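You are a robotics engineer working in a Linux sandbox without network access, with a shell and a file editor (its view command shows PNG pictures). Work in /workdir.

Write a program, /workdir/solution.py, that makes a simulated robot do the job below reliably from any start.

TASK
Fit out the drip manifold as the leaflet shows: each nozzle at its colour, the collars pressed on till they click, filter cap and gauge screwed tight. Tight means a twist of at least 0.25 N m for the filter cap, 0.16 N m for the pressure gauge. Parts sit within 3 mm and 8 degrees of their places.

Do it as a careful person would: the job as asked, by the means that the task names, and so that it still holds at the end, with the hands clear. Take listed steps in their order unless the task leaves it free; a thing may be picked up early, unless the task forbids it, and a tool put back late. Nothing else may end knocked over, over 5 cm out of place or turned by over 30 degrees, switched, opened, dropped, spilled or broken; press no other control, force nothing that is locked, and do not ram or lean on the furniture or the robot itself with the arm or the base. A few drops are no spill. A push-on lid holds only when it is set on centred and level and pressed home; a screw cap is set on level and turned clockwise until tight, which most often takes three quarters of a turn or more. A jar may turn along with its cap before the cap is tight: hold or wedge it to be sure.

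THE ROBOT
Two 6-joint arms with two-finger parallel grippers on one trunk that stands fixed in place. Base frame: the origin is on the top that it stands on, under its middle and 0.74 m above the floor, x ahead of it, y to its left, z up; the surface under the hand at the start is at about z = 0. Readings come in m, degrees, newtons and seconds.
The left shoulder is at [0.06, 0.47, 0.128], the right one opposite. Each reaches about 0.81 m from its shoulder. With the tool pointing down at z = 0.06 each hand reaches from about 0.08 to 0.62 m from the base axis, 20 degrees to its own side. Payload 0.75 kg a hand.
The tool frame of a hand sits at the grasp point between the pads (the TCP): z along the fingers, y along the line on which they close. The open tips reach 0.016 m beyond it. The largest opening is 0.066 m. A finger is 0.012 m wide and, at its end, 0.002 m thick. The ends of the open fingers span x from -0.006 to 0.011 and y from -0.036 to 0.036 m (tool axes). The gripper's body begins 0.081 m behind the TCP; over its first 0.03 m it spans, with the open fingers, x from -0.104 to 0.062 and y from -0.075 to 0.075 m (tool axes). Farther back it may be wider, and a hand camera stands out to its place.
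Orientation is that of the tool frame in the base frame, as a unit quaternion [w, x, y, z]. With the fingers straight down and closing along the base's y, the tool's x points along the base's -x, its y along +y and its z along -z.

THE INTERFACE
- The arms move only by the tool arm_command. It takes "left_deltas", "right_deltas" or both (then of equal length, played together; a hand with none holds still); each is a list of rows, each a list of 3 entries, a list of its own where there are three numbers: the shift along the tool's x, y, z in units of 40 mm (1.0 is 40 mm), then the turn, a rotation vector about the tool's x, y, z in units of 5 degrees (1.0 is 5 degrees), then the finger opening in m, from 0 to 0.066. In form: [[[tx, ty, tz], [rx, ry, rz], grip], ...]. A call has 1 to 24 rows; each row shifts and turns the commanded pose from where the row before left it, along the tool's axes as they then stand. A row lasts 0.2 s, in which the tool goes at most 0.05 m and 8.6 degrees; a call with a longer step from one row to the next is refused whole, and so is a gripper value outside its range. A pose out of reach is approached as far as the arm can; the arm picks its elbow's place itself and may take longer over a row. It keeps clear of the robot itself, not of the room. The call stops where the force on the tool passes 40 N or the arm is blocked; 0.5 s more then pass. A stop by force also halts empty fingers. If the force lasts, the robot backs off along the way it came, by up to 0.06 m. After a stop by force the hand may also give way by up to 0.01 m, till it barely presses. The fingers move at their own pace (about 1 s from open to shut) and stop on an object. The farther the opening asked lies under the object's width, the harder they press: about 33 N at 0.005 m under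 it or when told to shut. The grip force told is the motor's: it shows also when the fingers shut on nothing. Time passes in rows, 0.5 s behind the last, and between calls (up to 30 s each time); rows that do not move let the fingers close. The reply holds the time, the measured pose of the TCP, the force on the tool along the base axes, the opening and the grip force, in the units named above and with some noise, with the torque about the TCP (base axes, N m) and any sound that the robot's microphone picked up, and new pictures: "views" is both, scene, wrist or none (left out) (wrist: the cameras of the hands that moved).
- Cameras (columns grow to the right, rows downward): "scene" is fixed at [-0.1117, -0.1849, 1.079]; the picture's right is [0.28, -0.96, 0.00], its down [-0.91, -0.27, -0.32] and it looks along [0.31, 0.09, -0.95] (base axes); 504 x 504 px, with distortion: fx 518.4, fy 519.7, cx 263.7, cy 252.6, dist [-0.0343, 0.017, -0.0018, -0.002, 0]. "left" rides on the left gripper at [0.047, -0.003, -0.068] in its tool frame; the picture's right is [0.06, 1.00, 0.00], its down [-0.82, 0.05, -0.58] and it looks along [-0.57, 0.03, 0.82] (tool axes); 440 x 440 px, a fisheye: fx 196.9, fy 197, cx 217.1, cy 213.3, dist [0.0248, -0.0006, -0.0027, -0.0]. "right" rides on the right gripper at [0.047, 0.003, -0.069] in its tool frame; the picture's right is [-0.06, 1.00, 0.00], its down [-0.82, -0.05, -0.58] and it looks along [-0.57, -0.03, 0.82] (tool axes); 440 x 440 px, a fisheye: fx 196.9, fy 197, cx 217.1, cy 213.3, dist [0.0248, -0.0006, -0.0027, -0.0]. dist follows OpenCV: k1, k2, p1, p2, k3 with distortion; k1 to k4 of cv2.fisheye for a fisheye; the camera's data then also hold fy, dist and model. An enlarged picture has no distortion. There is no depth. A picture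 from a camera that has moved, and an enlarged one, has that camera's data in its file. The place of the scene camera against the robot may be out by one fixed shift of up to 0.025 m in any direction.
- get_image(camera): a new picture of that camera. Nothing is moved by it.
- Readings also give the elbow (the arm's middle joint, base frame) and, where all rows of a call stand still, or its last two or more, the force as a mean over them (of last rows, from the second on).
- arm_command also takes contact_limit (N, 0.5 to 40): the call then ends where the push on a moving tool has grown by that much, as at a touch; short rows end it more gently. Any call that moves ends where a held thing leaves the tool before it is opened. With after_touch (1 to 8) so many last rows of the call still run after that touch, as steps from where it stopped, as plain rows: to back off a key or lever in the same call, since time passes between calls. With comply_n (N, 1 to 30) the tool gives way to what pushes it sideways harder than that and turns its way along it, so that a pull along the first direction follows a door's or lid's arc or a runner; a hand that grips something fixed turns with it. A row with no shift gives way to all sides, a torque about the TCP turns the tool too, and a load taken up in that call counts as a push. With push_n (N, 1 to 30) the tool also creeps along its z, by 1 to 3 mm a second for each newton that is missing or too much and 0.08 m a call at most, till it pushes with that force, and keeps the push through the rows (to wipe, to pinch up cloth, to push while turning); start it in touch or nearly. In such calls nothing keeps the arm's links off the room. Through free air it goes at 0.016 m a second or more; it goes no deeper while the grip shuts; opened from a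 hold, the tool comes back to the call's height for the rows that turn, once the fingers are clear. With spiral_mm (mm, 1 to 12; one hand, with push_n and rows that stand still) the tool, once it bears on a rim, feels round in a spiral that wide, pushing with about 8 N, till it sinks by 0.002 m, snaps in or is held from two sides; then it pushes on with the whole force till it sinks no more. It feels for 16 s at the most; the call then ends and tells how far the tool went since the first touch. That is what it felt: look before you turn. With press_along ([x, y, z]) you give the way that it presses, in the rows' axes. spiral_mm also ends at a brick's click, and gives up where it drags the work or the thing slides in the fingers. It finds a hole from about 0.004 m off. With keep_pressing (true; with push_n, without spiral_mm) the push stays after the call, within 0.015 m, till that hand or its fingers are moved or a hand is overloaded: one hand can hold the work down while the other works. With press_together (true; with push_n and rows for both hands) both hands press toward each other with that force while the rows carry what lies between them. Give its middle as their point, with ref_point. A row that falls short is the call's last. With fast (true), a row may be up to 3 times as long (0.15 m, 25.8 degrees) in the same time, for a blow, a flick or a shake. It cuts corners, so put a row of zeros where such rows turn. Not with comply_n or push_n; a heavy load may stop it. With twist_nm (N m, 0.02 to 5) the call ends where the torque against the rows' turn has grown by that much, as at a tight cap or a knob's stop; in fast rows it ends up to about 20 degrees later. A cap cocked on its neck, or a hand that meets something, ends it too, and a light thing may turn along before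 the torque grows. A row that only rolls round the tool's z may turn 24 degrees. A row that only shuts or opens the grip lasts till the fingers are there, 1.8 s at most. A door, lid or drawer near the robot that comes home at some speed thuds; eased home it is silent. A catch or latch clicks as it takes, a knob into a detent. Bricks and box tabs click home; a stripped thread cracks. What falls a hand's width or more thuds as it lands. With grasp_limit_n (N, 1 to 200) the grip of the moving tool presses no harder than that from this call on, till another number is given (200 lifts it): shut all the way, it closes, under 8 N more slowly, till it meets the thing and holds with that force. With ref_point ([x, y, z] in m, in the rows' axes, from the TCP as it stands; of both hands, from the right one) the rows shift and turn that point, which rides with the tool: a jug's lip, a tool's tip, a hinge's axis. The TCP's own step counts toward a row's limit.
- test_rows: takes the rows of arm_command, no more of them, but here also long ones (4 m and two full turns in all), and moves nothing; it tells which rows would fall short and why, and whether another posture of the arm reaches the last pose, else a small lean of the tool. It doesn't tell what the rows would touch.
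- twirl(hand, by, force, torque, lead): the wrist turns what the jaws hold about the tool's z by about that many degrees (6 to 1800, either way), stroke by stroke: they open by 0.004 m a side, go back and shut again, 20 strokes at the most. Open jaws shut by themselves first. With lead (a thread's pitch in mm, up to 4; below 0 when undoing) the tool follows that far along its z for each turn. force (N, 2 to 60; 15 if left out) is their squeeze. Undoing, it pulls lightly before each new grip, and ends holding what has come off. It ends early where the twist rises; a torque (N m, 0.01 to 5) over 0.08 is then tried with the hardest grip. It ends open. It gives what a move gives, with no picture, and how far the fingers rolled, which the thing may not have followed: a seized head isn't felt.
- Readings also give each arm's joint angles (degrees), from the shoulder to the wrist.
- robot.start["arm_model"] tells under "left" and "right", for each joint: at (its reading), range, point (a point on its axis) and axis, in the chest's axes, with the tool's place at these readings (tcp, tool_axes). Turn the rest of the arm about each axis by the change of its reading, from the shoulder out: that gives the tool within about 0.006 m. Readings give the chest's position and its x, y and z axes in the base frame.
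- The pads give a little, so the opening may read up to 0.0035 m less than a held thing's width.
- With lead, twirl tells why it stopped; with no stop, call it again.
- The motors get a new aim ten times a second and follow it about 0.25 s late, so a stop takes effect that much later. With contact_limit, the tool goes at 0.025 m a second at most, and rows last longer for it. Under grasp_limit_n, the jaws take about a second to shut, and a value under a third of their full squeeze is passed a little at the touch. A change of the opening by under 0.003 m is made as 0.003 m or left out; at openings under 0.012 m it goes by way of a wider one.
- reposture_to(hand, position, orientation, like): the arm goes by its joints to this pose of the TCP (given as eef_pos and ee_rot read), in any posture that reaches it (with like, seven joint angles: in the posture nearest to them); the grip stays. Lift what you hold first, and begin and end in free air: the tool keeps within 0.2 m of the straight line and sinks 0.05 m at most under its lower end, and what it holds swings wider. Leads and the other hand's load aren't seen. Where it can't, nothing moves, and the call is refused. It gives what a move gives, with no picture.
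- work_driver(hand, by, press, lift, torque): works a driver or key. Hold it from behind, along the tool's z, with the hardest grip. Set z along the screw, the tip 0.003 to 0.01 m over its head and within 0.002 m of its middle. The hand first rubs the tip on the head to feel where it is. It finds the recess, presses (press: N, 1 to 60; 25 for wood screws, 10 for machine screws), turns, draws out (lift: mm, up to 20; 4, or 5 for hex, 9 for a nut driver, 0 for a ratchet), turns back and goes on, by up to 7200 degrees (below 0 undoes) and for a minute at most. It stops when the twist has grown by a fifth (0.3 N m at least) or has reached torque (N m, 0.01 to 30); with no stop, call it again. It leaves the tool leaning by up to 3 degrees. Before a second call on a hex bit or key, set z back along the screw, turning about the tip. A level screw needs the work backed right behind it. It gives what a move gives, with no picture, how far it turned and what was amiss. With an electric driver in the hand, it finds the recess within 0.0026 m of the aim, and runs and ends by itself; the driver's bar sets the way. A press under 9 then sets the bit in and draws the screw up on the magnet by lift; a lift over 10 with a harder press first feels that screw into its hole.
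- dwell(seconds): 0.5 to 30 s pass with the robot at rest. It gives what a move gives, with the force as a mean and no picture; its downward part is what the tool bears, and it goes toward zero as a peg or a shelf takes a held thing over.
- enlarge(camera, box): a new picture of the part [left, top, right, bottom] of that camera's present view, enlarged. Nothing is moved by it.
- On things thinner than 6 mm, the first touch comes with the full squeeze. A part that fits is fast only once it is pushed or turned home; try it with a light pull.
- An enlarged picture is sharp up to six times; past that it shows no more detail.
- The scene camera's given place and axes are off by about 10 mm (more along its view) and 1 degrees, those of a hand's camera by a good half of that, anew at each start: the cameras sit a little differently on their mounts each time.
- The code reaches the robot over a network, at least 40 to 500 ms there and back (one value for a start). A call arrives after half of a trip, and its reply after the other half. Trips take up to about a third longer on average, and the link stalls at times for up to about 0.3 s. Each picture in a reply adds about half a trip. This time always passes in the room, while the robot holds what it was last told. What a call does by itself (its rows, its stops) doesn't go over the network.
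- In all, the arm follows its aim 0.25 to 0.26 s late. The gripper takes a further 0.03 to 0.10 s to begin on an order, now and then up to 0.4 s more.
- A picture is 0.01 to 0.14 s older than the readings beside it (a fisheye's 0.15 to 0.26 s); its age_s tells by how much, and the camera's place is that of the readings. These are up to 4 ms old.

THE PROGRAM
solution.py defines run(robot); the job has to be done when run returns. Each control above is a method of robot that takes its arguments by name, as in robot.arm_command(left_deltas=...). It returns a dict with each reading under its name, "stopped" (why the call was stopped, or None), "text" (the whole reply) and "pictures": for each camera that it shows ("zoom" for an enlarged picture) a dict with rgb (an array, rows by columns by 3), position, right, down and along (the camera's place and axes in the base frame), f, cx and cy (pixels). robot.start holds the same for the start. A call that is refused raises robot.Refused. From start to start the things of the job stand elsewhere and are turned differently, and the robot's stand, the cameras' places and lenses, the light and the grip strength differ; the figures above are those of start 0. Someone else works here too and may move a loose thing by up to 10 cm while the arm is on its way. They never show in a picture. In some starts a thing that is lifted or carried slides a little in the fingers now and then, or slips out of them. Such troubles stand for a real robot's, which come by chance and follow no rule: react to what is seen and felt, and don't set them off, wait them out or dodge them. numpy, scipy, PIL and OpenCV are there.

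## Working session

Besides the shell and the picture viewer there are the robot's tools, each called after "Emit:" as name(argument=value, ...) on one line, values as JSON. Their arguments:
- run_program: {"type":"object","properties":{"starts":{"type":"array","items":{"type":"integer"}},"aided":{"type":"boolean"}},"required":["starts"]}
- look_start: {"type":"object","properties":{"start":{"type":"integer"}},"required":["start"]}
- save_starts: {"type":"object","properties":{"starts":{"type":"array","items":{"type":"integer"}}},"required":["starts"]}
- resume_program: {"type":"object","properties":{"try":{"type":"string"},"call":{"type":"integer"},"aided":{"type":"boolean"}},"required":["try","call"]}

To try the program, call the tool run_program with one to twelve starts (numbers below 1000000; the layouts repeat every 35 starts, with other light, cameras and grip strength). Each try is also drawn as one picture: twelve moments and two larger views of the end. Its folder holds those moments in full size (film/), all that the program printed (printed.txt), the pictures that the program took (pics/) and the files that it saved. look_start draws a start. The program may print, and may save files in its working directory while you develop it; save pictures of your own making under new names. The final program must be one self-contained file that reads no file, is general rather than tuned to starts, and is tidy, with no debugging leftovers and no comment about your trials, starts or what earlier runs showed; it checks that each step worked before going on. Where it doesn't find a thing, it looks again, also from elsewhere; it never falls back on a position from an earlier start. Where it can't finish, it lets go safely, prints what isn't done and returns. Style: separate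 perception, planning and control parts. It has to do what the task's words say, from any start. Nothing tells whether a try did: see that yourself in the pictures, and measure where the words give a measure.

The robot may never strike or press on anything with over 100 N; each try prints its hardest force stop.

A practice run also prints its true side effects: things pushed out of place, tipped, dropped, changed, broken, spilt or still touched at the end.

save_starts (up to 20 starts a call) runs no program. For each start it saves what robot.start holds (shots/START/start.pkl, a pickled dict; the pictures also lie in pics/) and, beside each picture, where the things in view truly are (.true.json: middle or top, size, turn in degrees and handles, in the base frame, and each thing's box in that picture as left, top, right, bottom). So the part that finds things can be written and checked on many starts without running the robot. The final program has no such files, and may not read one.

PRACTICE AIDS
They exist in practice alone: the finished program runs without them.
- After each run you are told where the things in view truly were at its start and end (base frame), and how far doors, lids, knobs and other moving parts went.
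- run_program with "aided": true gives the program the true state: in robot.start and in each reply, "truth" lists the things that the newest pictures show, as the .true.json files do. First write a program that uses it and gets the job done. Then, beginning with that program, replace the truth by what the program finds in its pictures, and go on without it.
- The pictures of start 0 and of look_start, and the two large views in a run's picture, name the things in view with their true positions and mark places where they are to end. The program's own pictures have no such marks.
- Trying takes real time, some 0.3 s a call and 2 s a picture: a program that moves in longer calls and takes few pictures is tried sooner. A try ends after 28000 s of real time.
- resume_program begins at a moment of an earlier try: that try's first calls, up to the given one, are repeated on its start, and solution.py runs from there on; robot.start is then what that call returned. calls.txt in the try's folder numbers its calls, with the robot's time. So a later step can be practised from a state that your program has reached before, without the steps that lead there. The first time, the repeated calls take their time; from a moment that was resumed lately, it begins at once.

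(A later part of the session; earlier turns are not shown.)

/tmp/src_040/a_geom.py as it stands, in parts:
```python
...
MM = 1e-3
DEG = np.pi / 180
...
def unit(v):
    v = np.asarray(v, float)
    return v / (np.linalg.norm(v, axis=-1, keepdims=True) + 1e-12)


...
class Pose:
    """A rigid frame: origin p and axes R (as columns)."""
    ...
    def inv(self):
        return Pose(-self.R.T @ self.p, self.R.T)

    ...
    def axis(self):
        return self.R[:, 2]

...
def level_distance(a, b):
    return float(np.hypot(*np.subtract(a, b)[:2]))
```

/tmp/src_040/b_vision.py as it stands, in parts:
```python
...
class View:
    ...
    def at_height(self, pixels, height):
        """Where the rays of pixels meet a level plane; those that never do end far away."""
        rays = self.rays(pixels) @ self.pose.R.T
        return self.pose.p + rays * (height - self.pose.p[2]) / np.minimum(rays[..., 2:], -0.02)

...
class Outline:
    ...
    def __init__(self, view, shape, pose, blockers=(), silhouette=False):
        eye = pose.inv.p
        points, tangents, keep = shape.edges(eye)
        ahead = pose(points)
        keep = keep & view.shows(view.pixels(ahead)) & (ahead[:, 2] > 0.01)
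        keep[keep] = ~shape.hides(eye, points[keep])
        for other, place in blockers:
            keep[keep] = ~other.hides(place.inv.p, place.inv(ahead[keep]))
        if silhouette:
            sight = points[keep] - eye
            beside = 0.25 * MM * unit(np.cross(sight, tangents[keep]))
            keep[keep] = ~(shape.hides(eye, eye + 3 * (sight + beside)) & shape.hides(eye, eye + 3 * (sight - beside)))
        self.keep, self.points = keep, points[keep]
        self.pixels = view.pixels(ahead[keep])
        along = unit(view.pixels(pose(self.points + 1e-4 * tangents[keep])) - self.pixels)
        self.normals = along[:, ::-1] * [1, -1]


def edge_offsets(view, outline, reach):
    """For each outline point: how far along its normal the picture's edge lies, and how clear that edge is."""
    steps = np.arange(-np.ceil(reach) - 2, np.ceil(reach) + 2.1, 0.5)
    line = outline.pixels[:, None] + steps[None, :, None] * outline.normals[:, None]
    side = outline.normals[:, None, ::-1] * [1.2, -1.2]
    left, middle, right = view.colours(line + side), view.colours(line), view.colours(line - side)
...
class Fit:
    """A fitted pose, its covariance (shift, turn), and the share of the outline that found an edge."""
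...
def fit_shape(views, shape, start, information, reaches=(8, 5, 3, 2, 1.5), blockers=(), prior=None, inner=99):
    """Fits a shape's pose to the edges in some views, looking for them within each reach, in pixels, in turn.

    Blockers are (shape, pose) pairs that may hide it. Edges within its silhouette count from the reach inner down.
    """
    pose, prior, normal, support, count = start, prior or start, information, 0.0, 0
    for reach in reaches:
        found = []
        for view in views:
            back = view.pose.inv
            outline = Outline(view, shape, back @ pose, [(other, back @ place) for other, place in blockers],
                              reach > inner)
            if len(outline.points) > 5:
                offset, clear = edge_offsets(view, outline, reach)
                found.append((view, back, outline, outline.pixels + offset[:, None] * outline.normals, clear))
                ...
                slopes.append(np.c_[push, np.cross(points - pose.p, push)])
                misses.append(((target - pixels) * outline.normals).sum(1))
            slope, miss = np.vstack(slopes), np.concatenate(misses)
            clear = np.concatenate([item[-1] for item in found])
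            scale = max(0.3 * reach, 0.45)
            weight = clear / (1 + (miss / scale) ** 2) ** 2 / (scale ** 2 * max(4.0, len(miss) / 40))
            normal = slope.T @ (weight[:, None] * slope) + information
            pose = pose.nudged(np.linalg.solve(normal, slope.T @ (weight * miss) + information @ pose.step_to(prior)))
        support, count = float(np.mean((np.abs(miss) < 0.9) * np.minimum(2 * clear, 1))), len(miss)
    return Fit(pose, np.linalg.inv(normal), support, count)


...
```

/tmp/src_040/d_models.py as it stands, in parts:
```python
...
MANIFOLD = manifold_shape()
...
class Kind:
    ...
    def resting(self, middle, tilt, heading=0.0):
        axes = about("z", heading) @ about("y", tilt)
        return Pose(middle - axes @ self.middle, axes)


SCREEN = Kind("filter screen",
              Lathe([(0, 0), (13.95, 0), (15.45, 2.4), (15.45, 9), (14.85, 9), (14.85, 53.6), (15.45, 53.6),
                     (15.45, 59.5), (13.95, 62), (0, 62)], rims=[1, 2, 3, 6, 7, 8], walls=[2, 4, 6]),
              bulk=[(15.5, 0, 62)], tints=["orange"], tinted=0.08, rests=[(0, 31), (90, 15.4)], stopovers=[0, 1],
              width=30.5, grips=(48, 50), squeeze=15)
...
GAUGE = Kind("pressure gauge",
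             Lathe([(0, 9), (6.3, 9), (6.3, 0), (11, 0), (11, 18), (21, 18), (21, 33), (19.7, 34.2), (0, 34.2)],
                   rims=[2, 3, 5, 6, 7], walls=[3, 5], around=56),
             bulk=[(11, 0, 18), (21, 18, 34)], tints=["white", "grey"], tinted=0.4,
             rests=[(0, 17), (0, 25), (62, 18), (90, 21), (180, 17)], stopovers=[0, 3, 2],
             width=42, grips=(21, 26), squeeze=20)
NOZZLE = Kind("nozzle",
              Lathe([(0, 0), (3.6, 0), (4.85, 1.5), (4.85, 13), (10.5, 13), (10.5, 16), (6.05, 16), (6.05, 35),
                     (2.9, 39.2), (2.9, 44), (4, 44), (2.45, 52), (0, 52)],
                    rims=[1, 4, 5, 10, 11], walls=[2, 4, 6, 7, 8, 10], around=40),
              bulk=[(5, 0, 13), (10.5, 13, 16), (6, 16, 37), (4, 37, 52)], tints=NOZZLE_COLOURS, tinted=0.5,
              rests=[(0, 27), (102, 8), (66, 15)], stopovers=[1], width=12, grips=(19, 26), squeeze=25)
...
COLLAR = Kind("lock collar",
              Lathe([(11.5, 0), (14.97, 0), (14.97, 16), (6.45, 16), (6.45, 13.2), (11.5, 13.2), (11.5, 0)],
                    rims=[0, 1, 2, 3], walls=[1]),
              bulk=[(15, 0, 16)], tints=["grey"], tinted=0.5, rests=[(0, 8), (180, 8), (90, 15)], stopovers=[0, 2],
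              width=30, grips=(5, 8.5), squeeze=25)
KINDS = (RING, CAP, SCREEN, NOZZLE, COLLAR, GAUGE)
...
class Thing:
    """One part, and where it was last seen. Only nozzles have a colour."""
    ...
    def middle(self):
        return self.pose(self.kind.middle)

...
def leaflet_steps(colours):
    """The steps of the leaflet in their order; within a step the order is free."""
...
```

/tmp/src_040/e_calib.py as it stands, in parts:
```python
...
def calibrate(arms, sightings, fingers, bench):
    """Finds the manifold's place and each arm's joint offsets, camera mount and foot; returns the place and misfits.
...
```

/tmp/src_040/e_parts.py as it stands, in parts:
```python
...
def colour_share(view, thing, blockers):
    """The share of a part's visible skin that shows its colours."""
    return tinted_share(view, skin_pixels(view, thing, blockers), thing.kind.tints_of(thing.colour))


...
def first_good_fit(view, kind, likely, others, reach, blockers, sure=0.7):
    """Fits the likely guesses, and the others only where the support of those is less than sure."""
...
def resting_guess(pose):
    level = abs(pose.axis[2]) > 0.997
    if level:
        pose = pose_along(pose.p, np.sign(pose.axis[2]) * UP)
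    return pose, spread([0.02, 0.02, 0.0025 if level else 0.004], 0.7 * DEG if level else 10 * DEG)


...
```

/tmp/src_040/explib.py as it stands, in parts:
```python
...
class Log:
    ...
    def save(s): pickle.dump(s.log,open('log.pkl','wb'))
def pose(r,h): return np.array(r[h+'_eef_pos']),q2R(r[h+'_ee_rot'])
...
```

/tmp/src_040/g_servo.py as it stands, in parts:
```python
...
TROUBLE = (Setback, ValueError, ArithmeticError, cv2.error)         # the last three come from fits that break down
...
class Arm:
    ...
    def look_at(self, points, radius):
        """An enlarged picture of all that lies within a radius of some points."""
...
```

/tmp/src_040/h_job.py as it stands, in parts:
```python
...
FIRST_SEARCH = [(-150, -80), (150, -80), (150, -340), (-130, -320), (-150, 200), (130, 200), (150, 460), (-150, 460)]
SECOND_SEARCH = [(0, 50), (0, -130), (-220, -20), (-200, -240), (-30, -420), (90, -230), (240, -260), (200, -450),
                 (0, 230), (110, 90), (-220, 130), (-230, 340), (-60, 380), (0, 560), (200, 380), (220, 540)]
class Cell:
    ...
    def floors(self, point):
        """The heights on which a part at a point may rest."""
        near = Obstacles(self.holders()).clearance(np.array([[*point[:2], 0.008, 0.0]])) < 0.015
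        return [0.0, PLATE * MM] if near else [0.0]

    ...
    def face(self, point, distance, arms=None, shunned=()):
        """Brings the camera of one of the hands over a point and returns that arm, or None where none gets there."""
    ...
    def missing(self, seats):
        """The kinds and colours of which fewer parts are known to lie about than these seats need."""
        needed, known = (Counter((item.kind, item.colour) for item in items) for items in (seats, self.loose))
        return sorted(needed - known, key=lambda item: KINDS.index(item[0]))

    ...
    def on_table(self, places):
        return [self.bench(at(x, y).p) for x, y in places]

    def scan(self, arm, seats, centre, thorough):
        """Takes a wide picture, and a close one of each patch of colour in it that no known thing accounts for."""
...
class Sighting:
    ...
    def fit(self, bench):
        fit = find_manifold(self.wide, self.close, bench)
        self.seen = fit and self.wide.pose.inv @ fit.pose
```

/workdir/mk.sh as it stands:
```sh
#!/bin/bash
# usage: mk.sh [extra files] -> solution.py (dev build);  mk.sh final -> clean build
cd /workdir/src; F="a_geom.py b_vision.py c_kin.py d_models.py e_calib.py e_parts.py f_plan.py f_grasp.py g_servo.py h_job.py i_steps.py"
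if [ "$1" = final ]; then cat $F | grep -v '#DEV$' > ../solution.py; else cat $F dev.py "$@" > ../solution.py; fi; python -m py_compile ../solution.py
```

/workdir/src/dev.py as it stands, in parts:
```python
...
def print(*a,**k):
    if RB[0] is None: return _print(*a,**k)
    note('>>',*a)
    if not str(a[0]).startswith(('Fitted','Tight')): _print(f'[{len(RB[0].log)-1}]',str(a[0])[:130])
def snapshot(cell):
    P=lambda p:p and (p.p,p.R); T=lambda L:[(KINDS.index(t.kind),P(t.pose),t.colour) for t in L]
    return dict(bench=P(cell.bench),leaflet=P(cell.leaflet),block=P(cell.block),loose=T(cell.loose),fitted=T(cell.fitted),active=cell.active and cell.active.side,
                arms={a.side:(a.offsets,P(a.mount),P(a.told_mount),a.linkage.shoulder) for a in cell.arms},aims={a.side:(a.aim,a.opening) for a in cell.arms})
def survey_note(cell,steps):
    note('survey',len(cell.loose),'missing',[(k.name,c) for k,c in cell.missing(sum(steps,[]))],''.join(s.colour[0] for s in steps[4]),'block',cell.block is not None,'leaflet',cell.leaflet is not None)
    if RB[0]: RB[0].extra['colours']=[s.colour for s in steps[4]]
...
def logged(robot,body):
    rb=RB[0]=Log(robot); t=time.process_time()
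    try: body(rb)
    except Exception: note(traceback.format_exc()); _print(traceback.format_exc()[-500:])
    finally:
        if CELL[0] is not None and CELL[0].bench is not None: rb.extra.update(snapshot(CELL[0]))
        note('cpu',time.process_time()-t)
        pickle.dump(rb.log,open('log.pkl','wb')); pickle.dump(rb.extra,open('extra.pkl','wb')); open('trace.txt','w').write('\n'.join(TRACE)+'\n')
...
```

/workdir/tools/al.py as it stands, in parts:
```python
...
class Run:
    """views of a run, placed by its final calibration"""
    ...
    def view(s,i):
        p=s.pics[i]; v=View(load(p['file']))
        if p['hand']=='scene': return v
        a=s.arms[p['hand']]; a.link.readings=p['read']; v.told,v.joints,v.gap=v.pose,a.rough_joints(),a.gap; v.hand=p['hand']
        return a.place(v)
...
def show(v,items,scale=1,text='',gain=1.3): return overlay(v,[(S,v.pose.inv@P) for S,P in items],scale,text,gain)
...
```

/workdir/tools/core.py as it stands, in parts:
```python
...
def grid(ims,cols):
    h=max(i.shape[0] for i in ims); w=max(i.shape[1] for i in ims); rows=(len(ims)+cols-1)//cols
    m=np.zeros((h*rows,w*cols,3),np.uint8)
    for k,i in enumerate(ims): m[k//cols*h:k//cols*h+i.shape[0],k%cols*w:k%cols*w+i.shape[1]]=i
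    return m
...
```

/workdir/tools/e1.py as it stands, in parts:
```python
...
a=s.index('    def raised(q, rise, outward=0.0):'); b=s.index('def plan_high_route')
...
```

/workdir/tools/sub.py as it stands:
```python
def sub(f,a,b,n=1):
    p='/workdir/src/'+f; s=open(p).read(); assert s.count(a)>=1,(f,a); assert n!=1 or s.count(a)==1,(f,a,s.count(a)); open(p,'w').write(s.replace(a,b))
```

View /workdir/v/a.png

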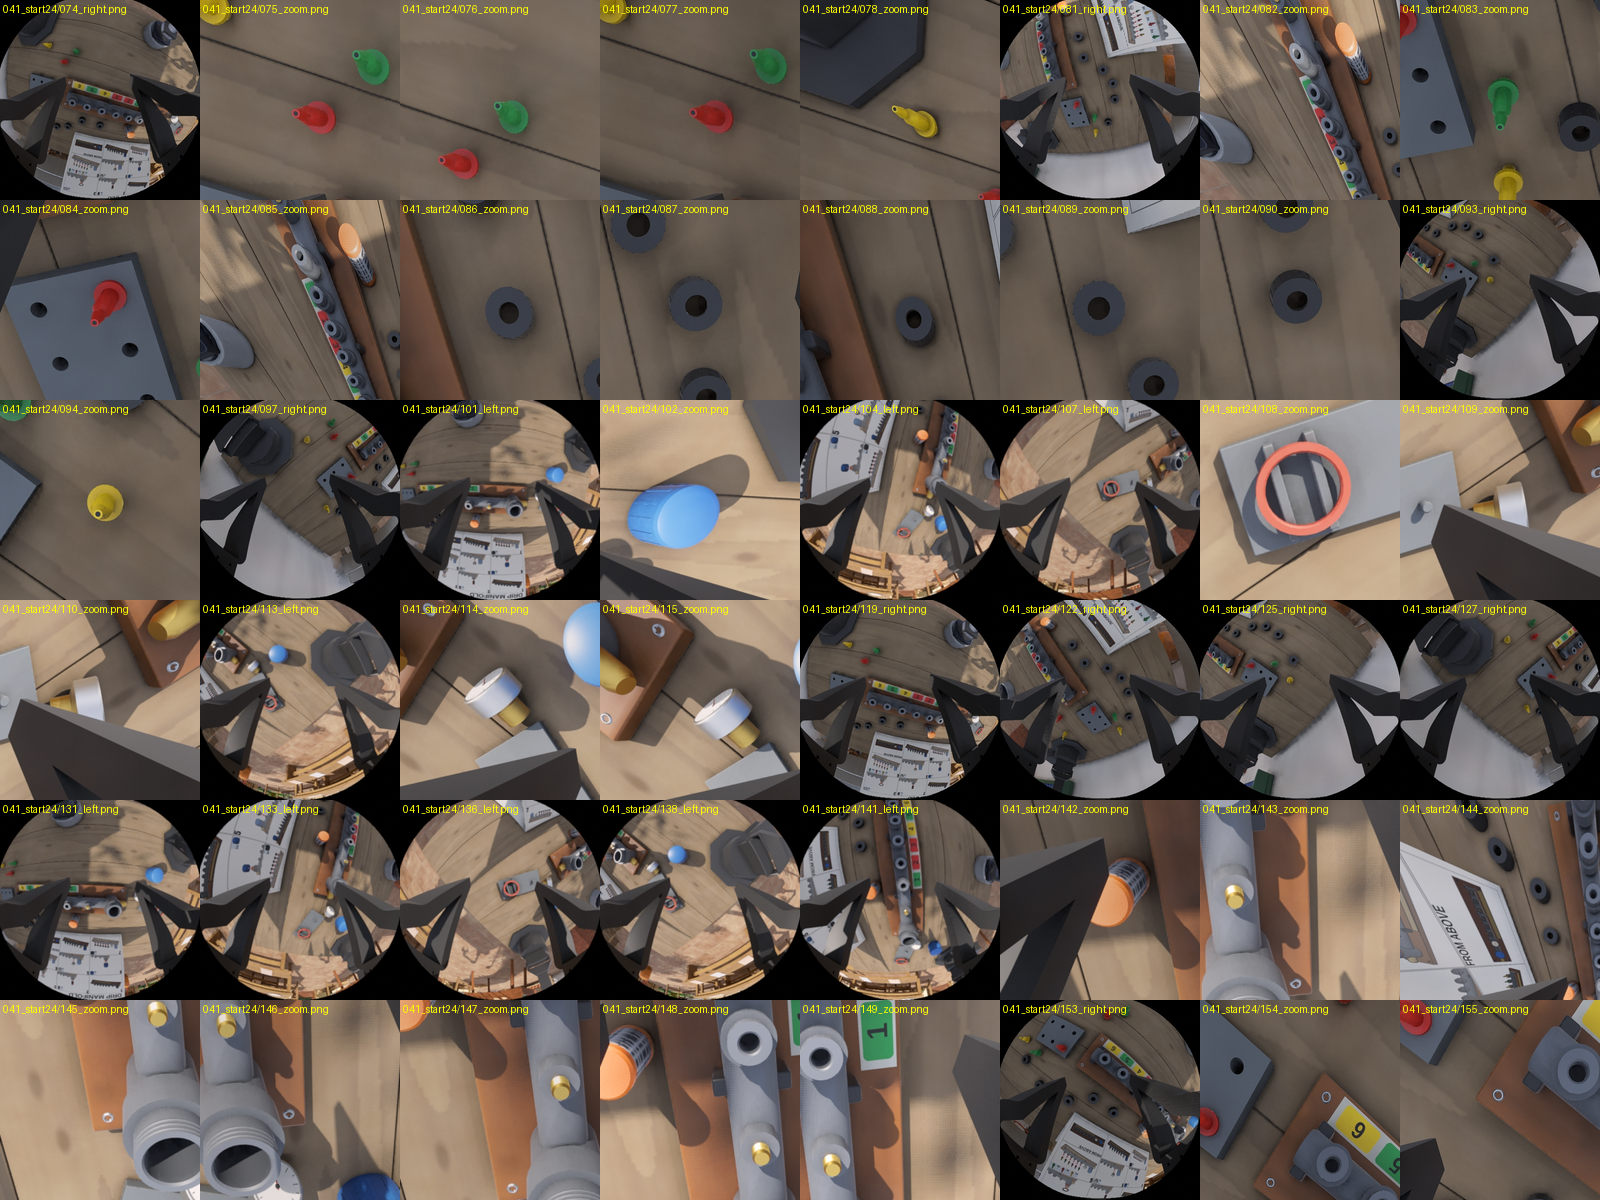

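```bash
cd /workdir && cat > src/x_s.py <<'E'
def body(rb):
    """the real first search, then every first-search view and half of the second ones with enlargements of all true things"""
    global recognise
    X=rb.extra; X['tries']=[]; X['wides']=[]; X['true']=[]; real=recognise
    def spy(view,kind,colour,eye,point,floors,blockers,last=None):
        th=real(view,kind,colour,eye,point,floors,blockers,last)
        X['tries'].append((len(rb.log)-1,KINDS.index(kind),colour,eye,point,th and (th.pose.p,th.pose.R))); return th
    recognise=spy
    c=Cell(rb); cols=c.calibrate(); steps=leaflet_steps(cols); seats=sum(steps,[]); KN={k.name:k for k in KINDS}
    def things():
        T={}
        for n,k,d in rb.log:
            for t in d.get('truth') or []:
                if t.get('centre') and (t['name'] in KN or t['name'].endswith('nozzle')): T[(t['name'],tuple(t['centre']))]=t
        return list(T.values())
    for thorough,places in ((False,FIRST_SEARCH),(True,SECOND_SEARCH[::2])):
        for point in c.on_table(places):
            arm=c.face(point,.25 if thorough else .31)
            if arm is None: continue
            X['wides'].append((len(rb.log),point,thorough))
            c.scan(arm,seats,point,thorough)
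            for t in things():
                kind=KN.get(t['name'],NOZZLE); p=np.array(t['centre'])+[-.000,-.002,0]
                if level_distance(p,point)<(.2 if kind in(NOZZLE,COLLAR) else .25) and (len(X['true'])+len(rb.log))%(2 if kind in(NOZZLE,COLLAR) else 1)==0:
                    arm.look_at(p,kind.size+.025); X['true'].append((len(rb.log)-1,t))
        if not thorough:
            survey_note(c,steps); X['first']=snapshot(c)
    X['things']=things()
    for th in c.loose:
        d=min([level_distance(th.middle,t['centre']) for t in X['things'] if KN.get(t['name'],NOZZLE) is th.kind]+[9])
        if d>.012: print('phantom',th.kind.name,(th.middle/MM).round(),round(th.tilt/DEG))
    print('missing first',len(X['first']['loose']),'end',[(k.name,col) for k,col in c.missing(seats)])
def run(robot): logged(robot,body)
E
./mk.sh x_s.py
```

```text
(no output)
```

Emit:
run_program(starts=[24,26,28,29], aided=true)

```text
start 24: the program ran to its end; ended at 284 s after 191 calls; force stops 0; side effects: none; picture: runs/042_start24/film.png
truly, at the start (base frame, m): green nozzle middle [0.161, -0.245, 0.026], turned 177.0 degrees; red nozzle middle [0.203, -0.275, 0.026], turned -165.0 degrees; red nozzle middle [0.345, -0.313, 0.029], turned -90.0 degrees; yellow nozzle middle [0.157, -0.353, 0.026], turned 170.0 degrees; green nozzle middle [0.395, -0.381, 0.026], turned -5.0 degrees; yellow nozzle middle [0.381, -0.454, 0.026], turned 168.0 degrees; filter screen middle [0.388, 0.035, 0.031], turned -69.0 degrees; sealing ring middle [0.35, 0.399, 0.019], turned -109.0 degrees; lock collar middle [0.41, -0.087, 0.008], turned -129.0 degrees; lock collar middle [0.41, -0.163, 0.008], turned -65.0 degrees; lock collar middle [0.463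, -0.218, 0.008], turned 179.0 degrees; lock collar middle [0.486, -0.27, 0.008], turned 156.0 degrees; lock collar middle [0.482, -0.328, 0.008], turned -87.0 degrees; lock collar middle [0.44, -0.424, 0.008], turned -77.0 degrees; filter cap middle [0.198, 0.317, 0.024], turned -53.0 degrees; pressure gauge middle [0.286, 0.278, 0.018], turned 19.0 degrees
truly, at the end (base frame, m): green nozzle middle [0.161, -0.245, 0.026], turned 177.0 degrees; red nozzle middle [0.203, -0.275, 0.026], turned -165.0 degrees; red nozzle middle [0.345, -0.313, 0.029], turned -90.0 degrees; yellow nozzle middle [0.157, -0.353, 0.026], turned 170.0 degrees; green nozzle middle [0.395, -0.381, 0.026], turned -5.0 degrees; yellow nozzle middle [0.381, -0.454, 0.026], turned 168.0 degrees; filter screen middle [0.388, 0.035, 0.031], turned -69.0 degrees; sealing ring middle [0.35, 0.399, 0.019], turned -109.0 degrees; lock collar middle [0.41, -0.087, 0.008], turned -129.0 degrees; lock collar middle [0.41, -0.163, 0.008], turned -65.0 degrees; lock collar middle [0.463, -0.218, 0.008], turned 179.0 degrees; lock collar middle [0.486, -0.27, 0.008], turned 156.0 degrees; lock collar middle [0.482, -0.328, 0.008], turned -87.0 degrees; lock collar middle [0.44, -0.424, 0.008], turned -77.0 degrees; filter cap middle [0.198, 0.317, 0.024], turned -53.0 degrees; pressure gauge middle [0.286, 0.278, 0.018], turned 19.0 degrees
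[191] phantom
[191] missing first

start 26: the program ran to its end; ended at 355 s after 201 calls; force stops 0; side effects: none; picture: runs/042_start26/film.png
truly, at the start (base frame, m): green nozzle middle [0.295, -0.355, 0.029], turned -90.0 degrees; red nozzle middle [0.182, -0.286, 0.026], turned 37.0 degrees; red nozzle middle [0.345, -0.313, 0.029], turned -90.0 degrees; yellow nozzle middle [0.172, -0.395, 0.026], turned -123.0 degrees; green nozzle middle [0.408, -0.351, 0.026], turned -57.0 degrees; yellow nozzle middle [0.425, -0.454, 0.026], turned 31.0 degrees; filter screen middle [0.161, 0.329, 0.031], turned 21.0 degrees; sealing ring middle [0.4, 0.368, 0.019], turned -79.0 degrees; lock collar middle [0.411, -0.043, 0.008], turned -102.0 degrees; lock collar middle [0.412, -0.096, 0.008], turned 166.0 degrees; lock collar middle [0.43, -0.2, 0.008], turned -68.0 degrees; lock collar middle [0.535, -0.265, 0.008], turned -61.0 degrees; lock collar middle [0.465, -0.31, 0.008], turned 137.0 degrees; lock collar middle [0.521, -0.519, 0.008], turned 172.0 degrees; filter cap middle [0.249, 0.33, 0.024], turned 143.0 degrees; pressure gauge middle [0.514, 0.287, 0.017], turned -121.0 degrees
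truly, at the end (base frame, m): green nozzle middle [0.295, -0.355, 0.029], turned -90.0 degrees; red nozzle middle [0.182, -0.286, 0.026], turned 37.0 degrees; red nozzle middle [0.345, -0.313, 0.029], turned -90.0 degrees; yellow nozzle middle [0.172, -0.395, 0.026], turned -123.0 degrees; green nozzle middle [0.408, -0.351, 0.026], turned -57.0 degrees; yellow nozzle middle [0.425, -0.454, 0.026], turned 31.0 degrees; filter screen middle [0.161, 0.329, 0.031], turned 21.0 degrees; sealing ring middle [0.4, 0.368, 0.019], turned -79.0 degrees; lock collar middle [0.411, -0.043, 0.008], turned -102.0 degrees; lock collar middle [0.412, -0.096, 0.008], turned 166.0 degrees; lock collar middle [0.43, -0.2, 0.008], turned -68.0 degrees; lock collar middle [0.535, -0.265, 0.008], turned -61.0 degrees; lock collar middle [0.465, -0.31, 0.008], turned 137.0 degrees; lock collar middle [0.521, -0.519, 0.008], turned 172.0 degrees; filter cap middle [0.249, 0.33, 0.024], turned 143.0 degrees; pressure gauge middle [0.514, 0.287, 0.017], turned -121.0 degrees
[201] phantom
[201] missing first

start 28: the program ran to its end; ended at 286 s after 165 calls; force stops 0; side effects: none; picture: runs/042_start28/film.png
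truly, at the start (base frame, m): green nozzle middle [0.206, -0.366, 0.029], turned -92.0 degrees; red nozzle middle [0.208, -0.324, 0.029], turned -92.0 degrees; red nozzle middle [0.258, -0.326, 0.029], turned -92.0 degrees; yellow nozzle middle [0.392, -0.389, 0.026], turned 40.0 degrees; green nozzle middle [0.317, -0.314, 0.026], turned 147.0 degrees; yellow nozzle middle [0.483, -0.306, 0.026], turned 107.0 degrees; filter screen middle [0.239, -0.039, 0.031], turned -55.0 degrees; sealing ring middle [0.451, 0.354, 0.019], turned -100.0 degrees; lock collar middle [0.442, 0.001, 0.008], turned -85.0 degrees; lock collar middle [0.422, -0.076, 0.008], turned -86.0 degrees; lock collar middle [0.448, -0.184, 0.008], turned 157.0 degrees; lock collar middle [0.402, -0.253, 0.008], turned -123.0 degrees; lock collar middle [0.562, -0.308, 0.008], turned -122.0 degrees; lock collar middle [0.527, -0.397, 0.008], turned -121.0 degrees; filter cap middle [0.201, 0.278, 0.024], turned 66.0 degrees; pressure gauge middle [0.415, 0.149, 0.017], turned -118.0 degrees
truly, at the end (base frame, m): green nozzle middle [0.206, -0.366, 0.029], turned -92.0 degrees; red nozzle middle [0.208, -0.324, 0.029], turned -92.0 degrees; red nozzle middle [0.258, -0.326, 0.029], turned -92.0 degrees; yellow nozzle middle [0.392, -0.389, 0.026], turned 40.0 degrees; green nozzle middle [0.317, -0.314, 0.026], turned 147.0 degrees; yellow nozzle middle [0.483, -0.306, 0.026], turned 107.0 degrees; filter screen middle [0.239, -0.039, 0.031], turned -55.0 degrees; sealing ring middle [0.451, 0.354, 0.019], turned -100.0 degrees; lock collar middle [0.442, 0.001, 0.008], turned -85.0 degrees; lock collar middle [0.422, -0.076, 0.008], turned -86.0 degrees; lock collar middle [0.448,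 -0.184, 0.008], turned 157.0 degrees; lock collar middle [0.402, -0.253, 0.008], turned -123.0 degrees; lock collar middle [0.562, -0.308, 0.008], turned -122.0 degrees; lock collar middle [0.527, -0.397, 0.008], turned -121.0 degrees; filter cap middle [0.201, 0.278, 0.024], turned 66.0 degrees; pressure gauge middle [0.415, 0.149, 0.017], turned -118.0 degrees
[165] phantom
[165] missing first

start 29: the program ran to its end; ended at 300 s after 136 calls; force stops 0; side effects: none; picture: runs/042_start29/film.png
truly, at the start (base frame, m): green nozzle middle [0.234, -0.44, 0.029], turned -70.0 degrees; red nozzle middle [0.223, -0.252, 0.026], turned 89.0 degrees; red nozzle middle [0.356, -0.317, 0.026], turned -34.0 degrees; yellow nozzle middle [0.248, -0.48, 0.029], turned -70.0 degrees; green nozzle middle [0.281, -0.423, 0.029], turned -70.0 degrees; yellow nozzle middle [0.391, -0.433, 0.026], turned -23.0 degrees; filter screen middle [0.455, -0.026, 0.031], turned 23.0 degrees; sealing ring middle [0.37, 0.346, 0.019], turned -101.0 degrees; lock collar middle [0.448, -0.146, 0.008], turned -178.0 degrees; lock collar middle [0.44, -0.235, 0.008], turned 54.0 degrees; lock collar middle [0.537, -0.287, 0.008], turned 166.0 degrees; lock collar middle [0.419, -0.337, 0.008], turned 14.0 degrees; lock collar middle [0.473, -0.445, 0.008], turned -28.0 degrees; lock collar middle [0.337, -0.546, 0.008], turned -63.0 degrees; filter cap middle [0.249, 0.362, 0.024], turned 57.0 degrees; pressure gauge middle [0.472, 0.225, 0.017], turned -119.0 degrees
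truly, at the end (base frame, m): green nozzle middle [0.234, -0.44, 0.029], turned -70.0 degrees; red nozzle middle [0.223, -0.252, 0.026], turned 89.0 degrees; red nozzle middle [0.356, -0.317, 0.026], turned -34.0 degrees; yellow nozzle middle [0.248, -0.48, 0.029], turned -70.0 degrees; green nozzle middle [0.281, -0.423, 0.029], turned -70.0 degrees; yellow nozzle middle [0.391, -0.433, 0.026], turned -23.0 degrees; filter screen middle [0.455, -0.026, 0.031], turned 23.0 degrees; sealing ring middle [0.37, 0.346, 0.019], turned -101.0 degrees; lock collar middle [0.448, -0.146, 0.008], turned -178.0 degrees; lock collar middle [0.44, -0.235, 0.008], turned 54.0 degrees; lock collar middle [0.537, -0.287, 0.008], turned 166.0 degrees; lock collar middle [0.419, -0.337, 0.008], turned 14.0 degrees; lock collar middle [0.473, -0.445, 0.008], turned -28.0 degrees; lock collar middle [0.337, -0.546, 0.008], turned -63.0 degrees; filter cap middle [0.249, 0.362, 0.024], turned 57.0 degrees; pressure gauge middle [0.472, 0.225, 0.017], turned -119.0 degrees
[136] phantom
[136] phantom
[136] missing first
```

```bash
cd /workdir; for s in 24 26 28 29; do echo == $s; grep ">>\|survey\|calibrated\|leaflet" runs/042_start$s/trace.txt | cut -c1-160; done; cat > tools/s1.py <<'E'
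# s1.py runs... : accepted tries, true/phantom, with montage of phantoms and of rejected true things
exec(open('al.py').read())
KN={k.name:k for k in KINDS}; ims=[]
for run in sys.argv[1:]:
    R=Run(run); X=R.extra; tr=open(R.dir+'/trace.txt').read().split('\n')
    for call,k,col,eye,point,pose in X['tries']:
        kind=KINDS[k]; mine=[t for t in X['things'] if KN.get(t['name'],NOZZLE) is kind and (col is None or col in t['name'])]
        line=next(l for l in tr if l.startswith(f'[{call}] recognise'))
        i=next(i for i,p in enumerate(R.pics) if p['call']==call)
        if pose:
            th=Thing(kind,Pose(*pose),col); d=min(level_distance(th.middle,t['centre']) for t in mine)
            if d>.012 or th.tilt>.2: print(run,'PHANTOM' if d>.012 else 'tilted',line); ims.append(cv2.resize(show(R.view(i),[(kind.shape,th.pose)],1,f'{run[-2:]} {call} P'),(300,300)))
        elif min(level_distance(point,t['centre']) for t in mine)<.025: print(run,'MISSED',line); ims.append(cv2.resize(show(R.view(i),[],1,f'{run[-2:]} {call} M'),(300,300)))
save('../v/a.png',grid(ims,5))
E
cd tools; python s1.py 042_start24 042_start26 042_start28 042_start29
```

```text
== 24
[59] calibrated [309.25 -91.05   0.  ] 18 1.27 [0.83, 0.89]
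[59] leaflet 0.84 1523 [175.9  119.52   0.59]
[115] survey 15 missing [('filter screen', None)] grrygy block True leaflet True
[191] >> phantom lock collar [381.  28.  17.] 91
[191] >> missing first 15 end [('filter screen', None)]
== 26
[59] calibrated [311.01 -85.62   0.  ] 18 1.24 [0.83, 0.81]
[59] leaflet 0.81 1559 [171.73  96.19   0.95]
[126] survey 15 missing [('filter screen', None)] grrygy block True leaflet True
[201] >> phantom pressure gauge [161. 327.  18.] 63
[201] >> missing first 15 end [('filter screen', None)]
== 28
[59] calibrated [311.02 -86.6    0.  ] 18 1.44 [0.81, 0.71]
[59] leaflet 0.79 1505 [189.73  64.99  -0.31]
[121] survey 16 missing [] grrygy block True leaflet True
[165] >> phantom lock collar [ 195. -317.   16.] 82
[165] >> missing first 16 end []
== 29
[54] calibrated [ 308.98 -133.48    0.  ] 16 1.32 [0.79, 0.86]
[54] leaflet 0.71 1380 [185.21 109.21   0.42]
[105] survey 16 missing [] grrygy block True leaflet True
[136] >> phantom lock collar [ 200. -422.   14.] 94
[136] >> phantom sealing ring [360. 353.  14.] 20
[136] >> missing first 16 end []
042_start24 PHANTOM [73] recognise lock collar 0.71 140 0.70 [380.75  27.66  16.52] 90.89
042_start24 MISSED [106] recognise pressure gauge 0.70 83 0.35 [285.22 276.15  17.25] 61.93
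042_start24 tilted [112] recognise pressure gauge 0.80 181 0.71 [286.07 277.82  15.84] 62.14
042_start26 MISSED [66] recognise nozzle 0.32 54 0.00 [ 203.95 -387.39    8.31] 101.32
042_start26 PHANTOM [106] recognise pressure gauge 0.60 73 0.54 [160.83 327.04  18.08] 62.63
042_start28 PHANTOM [69] recognise lock collar 0.74 140 0.95 [ 195.37 -317.41   16.03] 81.76
042_start28 PHANTOM [72] recognise lock collar 0.69 69 0.99 [ 195.02 -333.58   15.87] 81.85
042_start28 PHANTOM [73] recognise lock collar 0.53 36 0.83 [ 211.45 -373.01   15.03] 90.63
042_start29 PHANTOM [63] recognise lock collar 0.78 106 0.51 [ 199.75 -422.18   14.34] 93.50
042_start29 PHANTOM [97] recognise sealing ring 0.76 181 0.88 [359.87 353.24  13.54] 19.73
```

View /workdir/v/a.png

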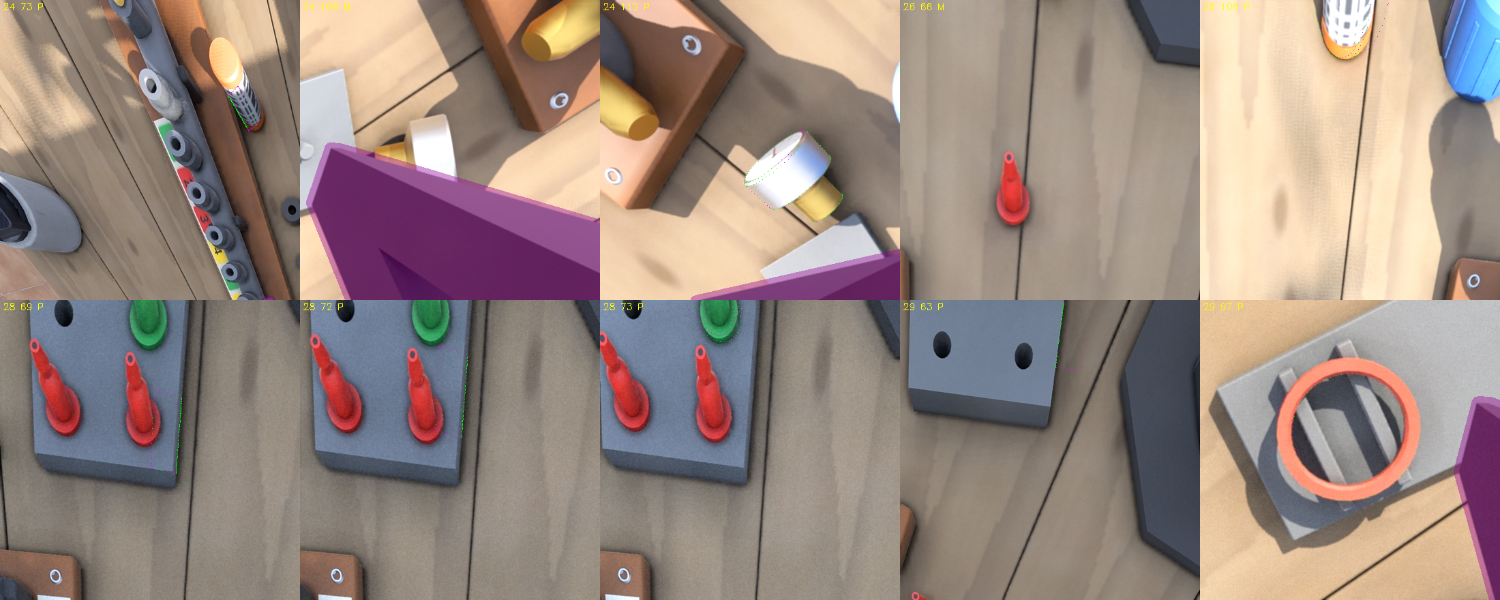

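```bash
cd /workdir && cd tools && python - <<'E'
from sub import sub
sub('b_vision.py','''        support, count = float(np.mean((np.abs(miss) < 0.9) * np.minimum(2 * clear, 1))), len(miss)
    return Fit(pose, np.linalg.inv(normal), support, count)
''','''    agrees = (np.abs(miss) < 0.9) * np.minimum(2 * clear, 1)
    shares = np.concatenate([outline.shares() for _, _, outline, _, _ in found])
    return Fit(pose, np.linalg.inv(normal), float(agrees @ shares / shares.sum()), len(miss))
''')
sub('b_vision.py','''    pose, prior, normal, support, count = start, prior or start, information, 0.0, 0
''','''    pose, prior = start, prior or start
''')
sub('b_vision.py','''        self.normals = along[:, ::-1] * [1, -1]
''','''        self.normals = along[:, ::-1] * [1, -1]
        self.bearings = unit(ahead[keep]) * np.linalg.norm(pose.p)

    def shares(self):
        """How much each point counts for: those that crowd together in the picture, as on a rim seen edge on, share."""
        _, cell, counts = np.unique(self.bearings // (2.5 * MM), axis=0, return_inverse=True, return_counts=True)
        return 1 / counts[cell.ravel()]
''')
E
cat > s2.py <<'E'
# s2.py out runs... : features of the best fit of each kind in every enlargement
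exec(open('al.py').read())
note=lambda *a:None
KN={k.name:k for k in KINDS}; rows=[]
for run in sys.argv[2:]:
    R=Run(run); X=R.extra; c=R.cell; c.block=X['block'] and Pose(*X['block']); t0=time.time()
    own={x[0]:KINDS[x[1]] for x in X['tries']}; own.update({call:KN.get(t['name'],NOZZLE) for call,t in X['true']})
    cols={x[0]:x[2] for x in X['tries']}; cols.update({call:t['name'].split()[0] if t['name'].endswith('nozzle') else None for call,t in X['true']})
    for i,p in enumerate(R.pics):
        if p['call'] not in own: continue
        v=R.view(i); mid=np.array(v.rgb.shape[1::-1])/2
        for kind in {own[p['call']],(COLLAR,GAUGE,SCREEN)[i%3]}:
            col=cols[p['call']] if kind is NOZZLE else None; point=v.at_height(mid,kind.rests[0][1]); eye=v.pose.p
            if np.linalg.norm(point-eye)>.55: continue
            bl=[(MANIFOLD,c.bench)]*bool(abs(c.bench.inv(point)[0])<.13); slope=(point-eye)/(point[2]-eye[2])
            g=[resting_guess(kind.resting(eye+slope*(f+h-eye[2]),t,hd*DEG)) for f in c.floors(point) for t,h in kind.rests for hd in range(0,360,15 if np.sin(t)>.1 else 360)]
            try: fit=first_good_fit(v,kind,[x for x in g if x[0].axis[2]>.997],g,.018,bl)
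            except TROUBLE: continue
            th=Thing(kind,fit.pose,col); mine=[t for t in X['things'] if KN.get(t['name'],NOZZLE) is kind and (col is None or col in t['name'])]
            t=min(mine,key=lambda t:level_distance(th.middle,t['centre'])); off=c.bench.p[:2]-np.array([.26 if c.bench.p[0]<.285 else .31,-.14 if c.bench.p[1]<-.115 else -.09])
            d=level_distance(th.middle[:2]-off,t['centre'][:2]); aimed=min(level_distance(v.at_height(mid,u['centre'][2])[:2]-off,u['centre'][:2]) for u in mine)
            rows.append(dict(run=run,i=i,call=p['call'],kind=KINDS.index(kind),col=col,pose=(fit.pose.p,fit.pose.R),sup=fit.support,count=fit.count,share=colour_share(v,th,bl),d=d,dt=abs(th.tilt/DEG-t['tilt']),tilt=th.tilt/DEG,aimed=aimed))
    print(run,len(rows),round(time.time()-t0),flush=True)
pickle.dump(rows,open(sys.argv[1],'wb'))
E
(OMP_NUM_THREADS=1 python s2.py /tmp/f1.pkl 042_start24 042_start28 & OMP_NUM_THREADS=1 python s2.py /tmp/f2.pkl 042_start26 042_start29; wait)
```

```text
042_start24 167 147
042_start26 188 163
042_start29 266 45
042_start28 286 72
```

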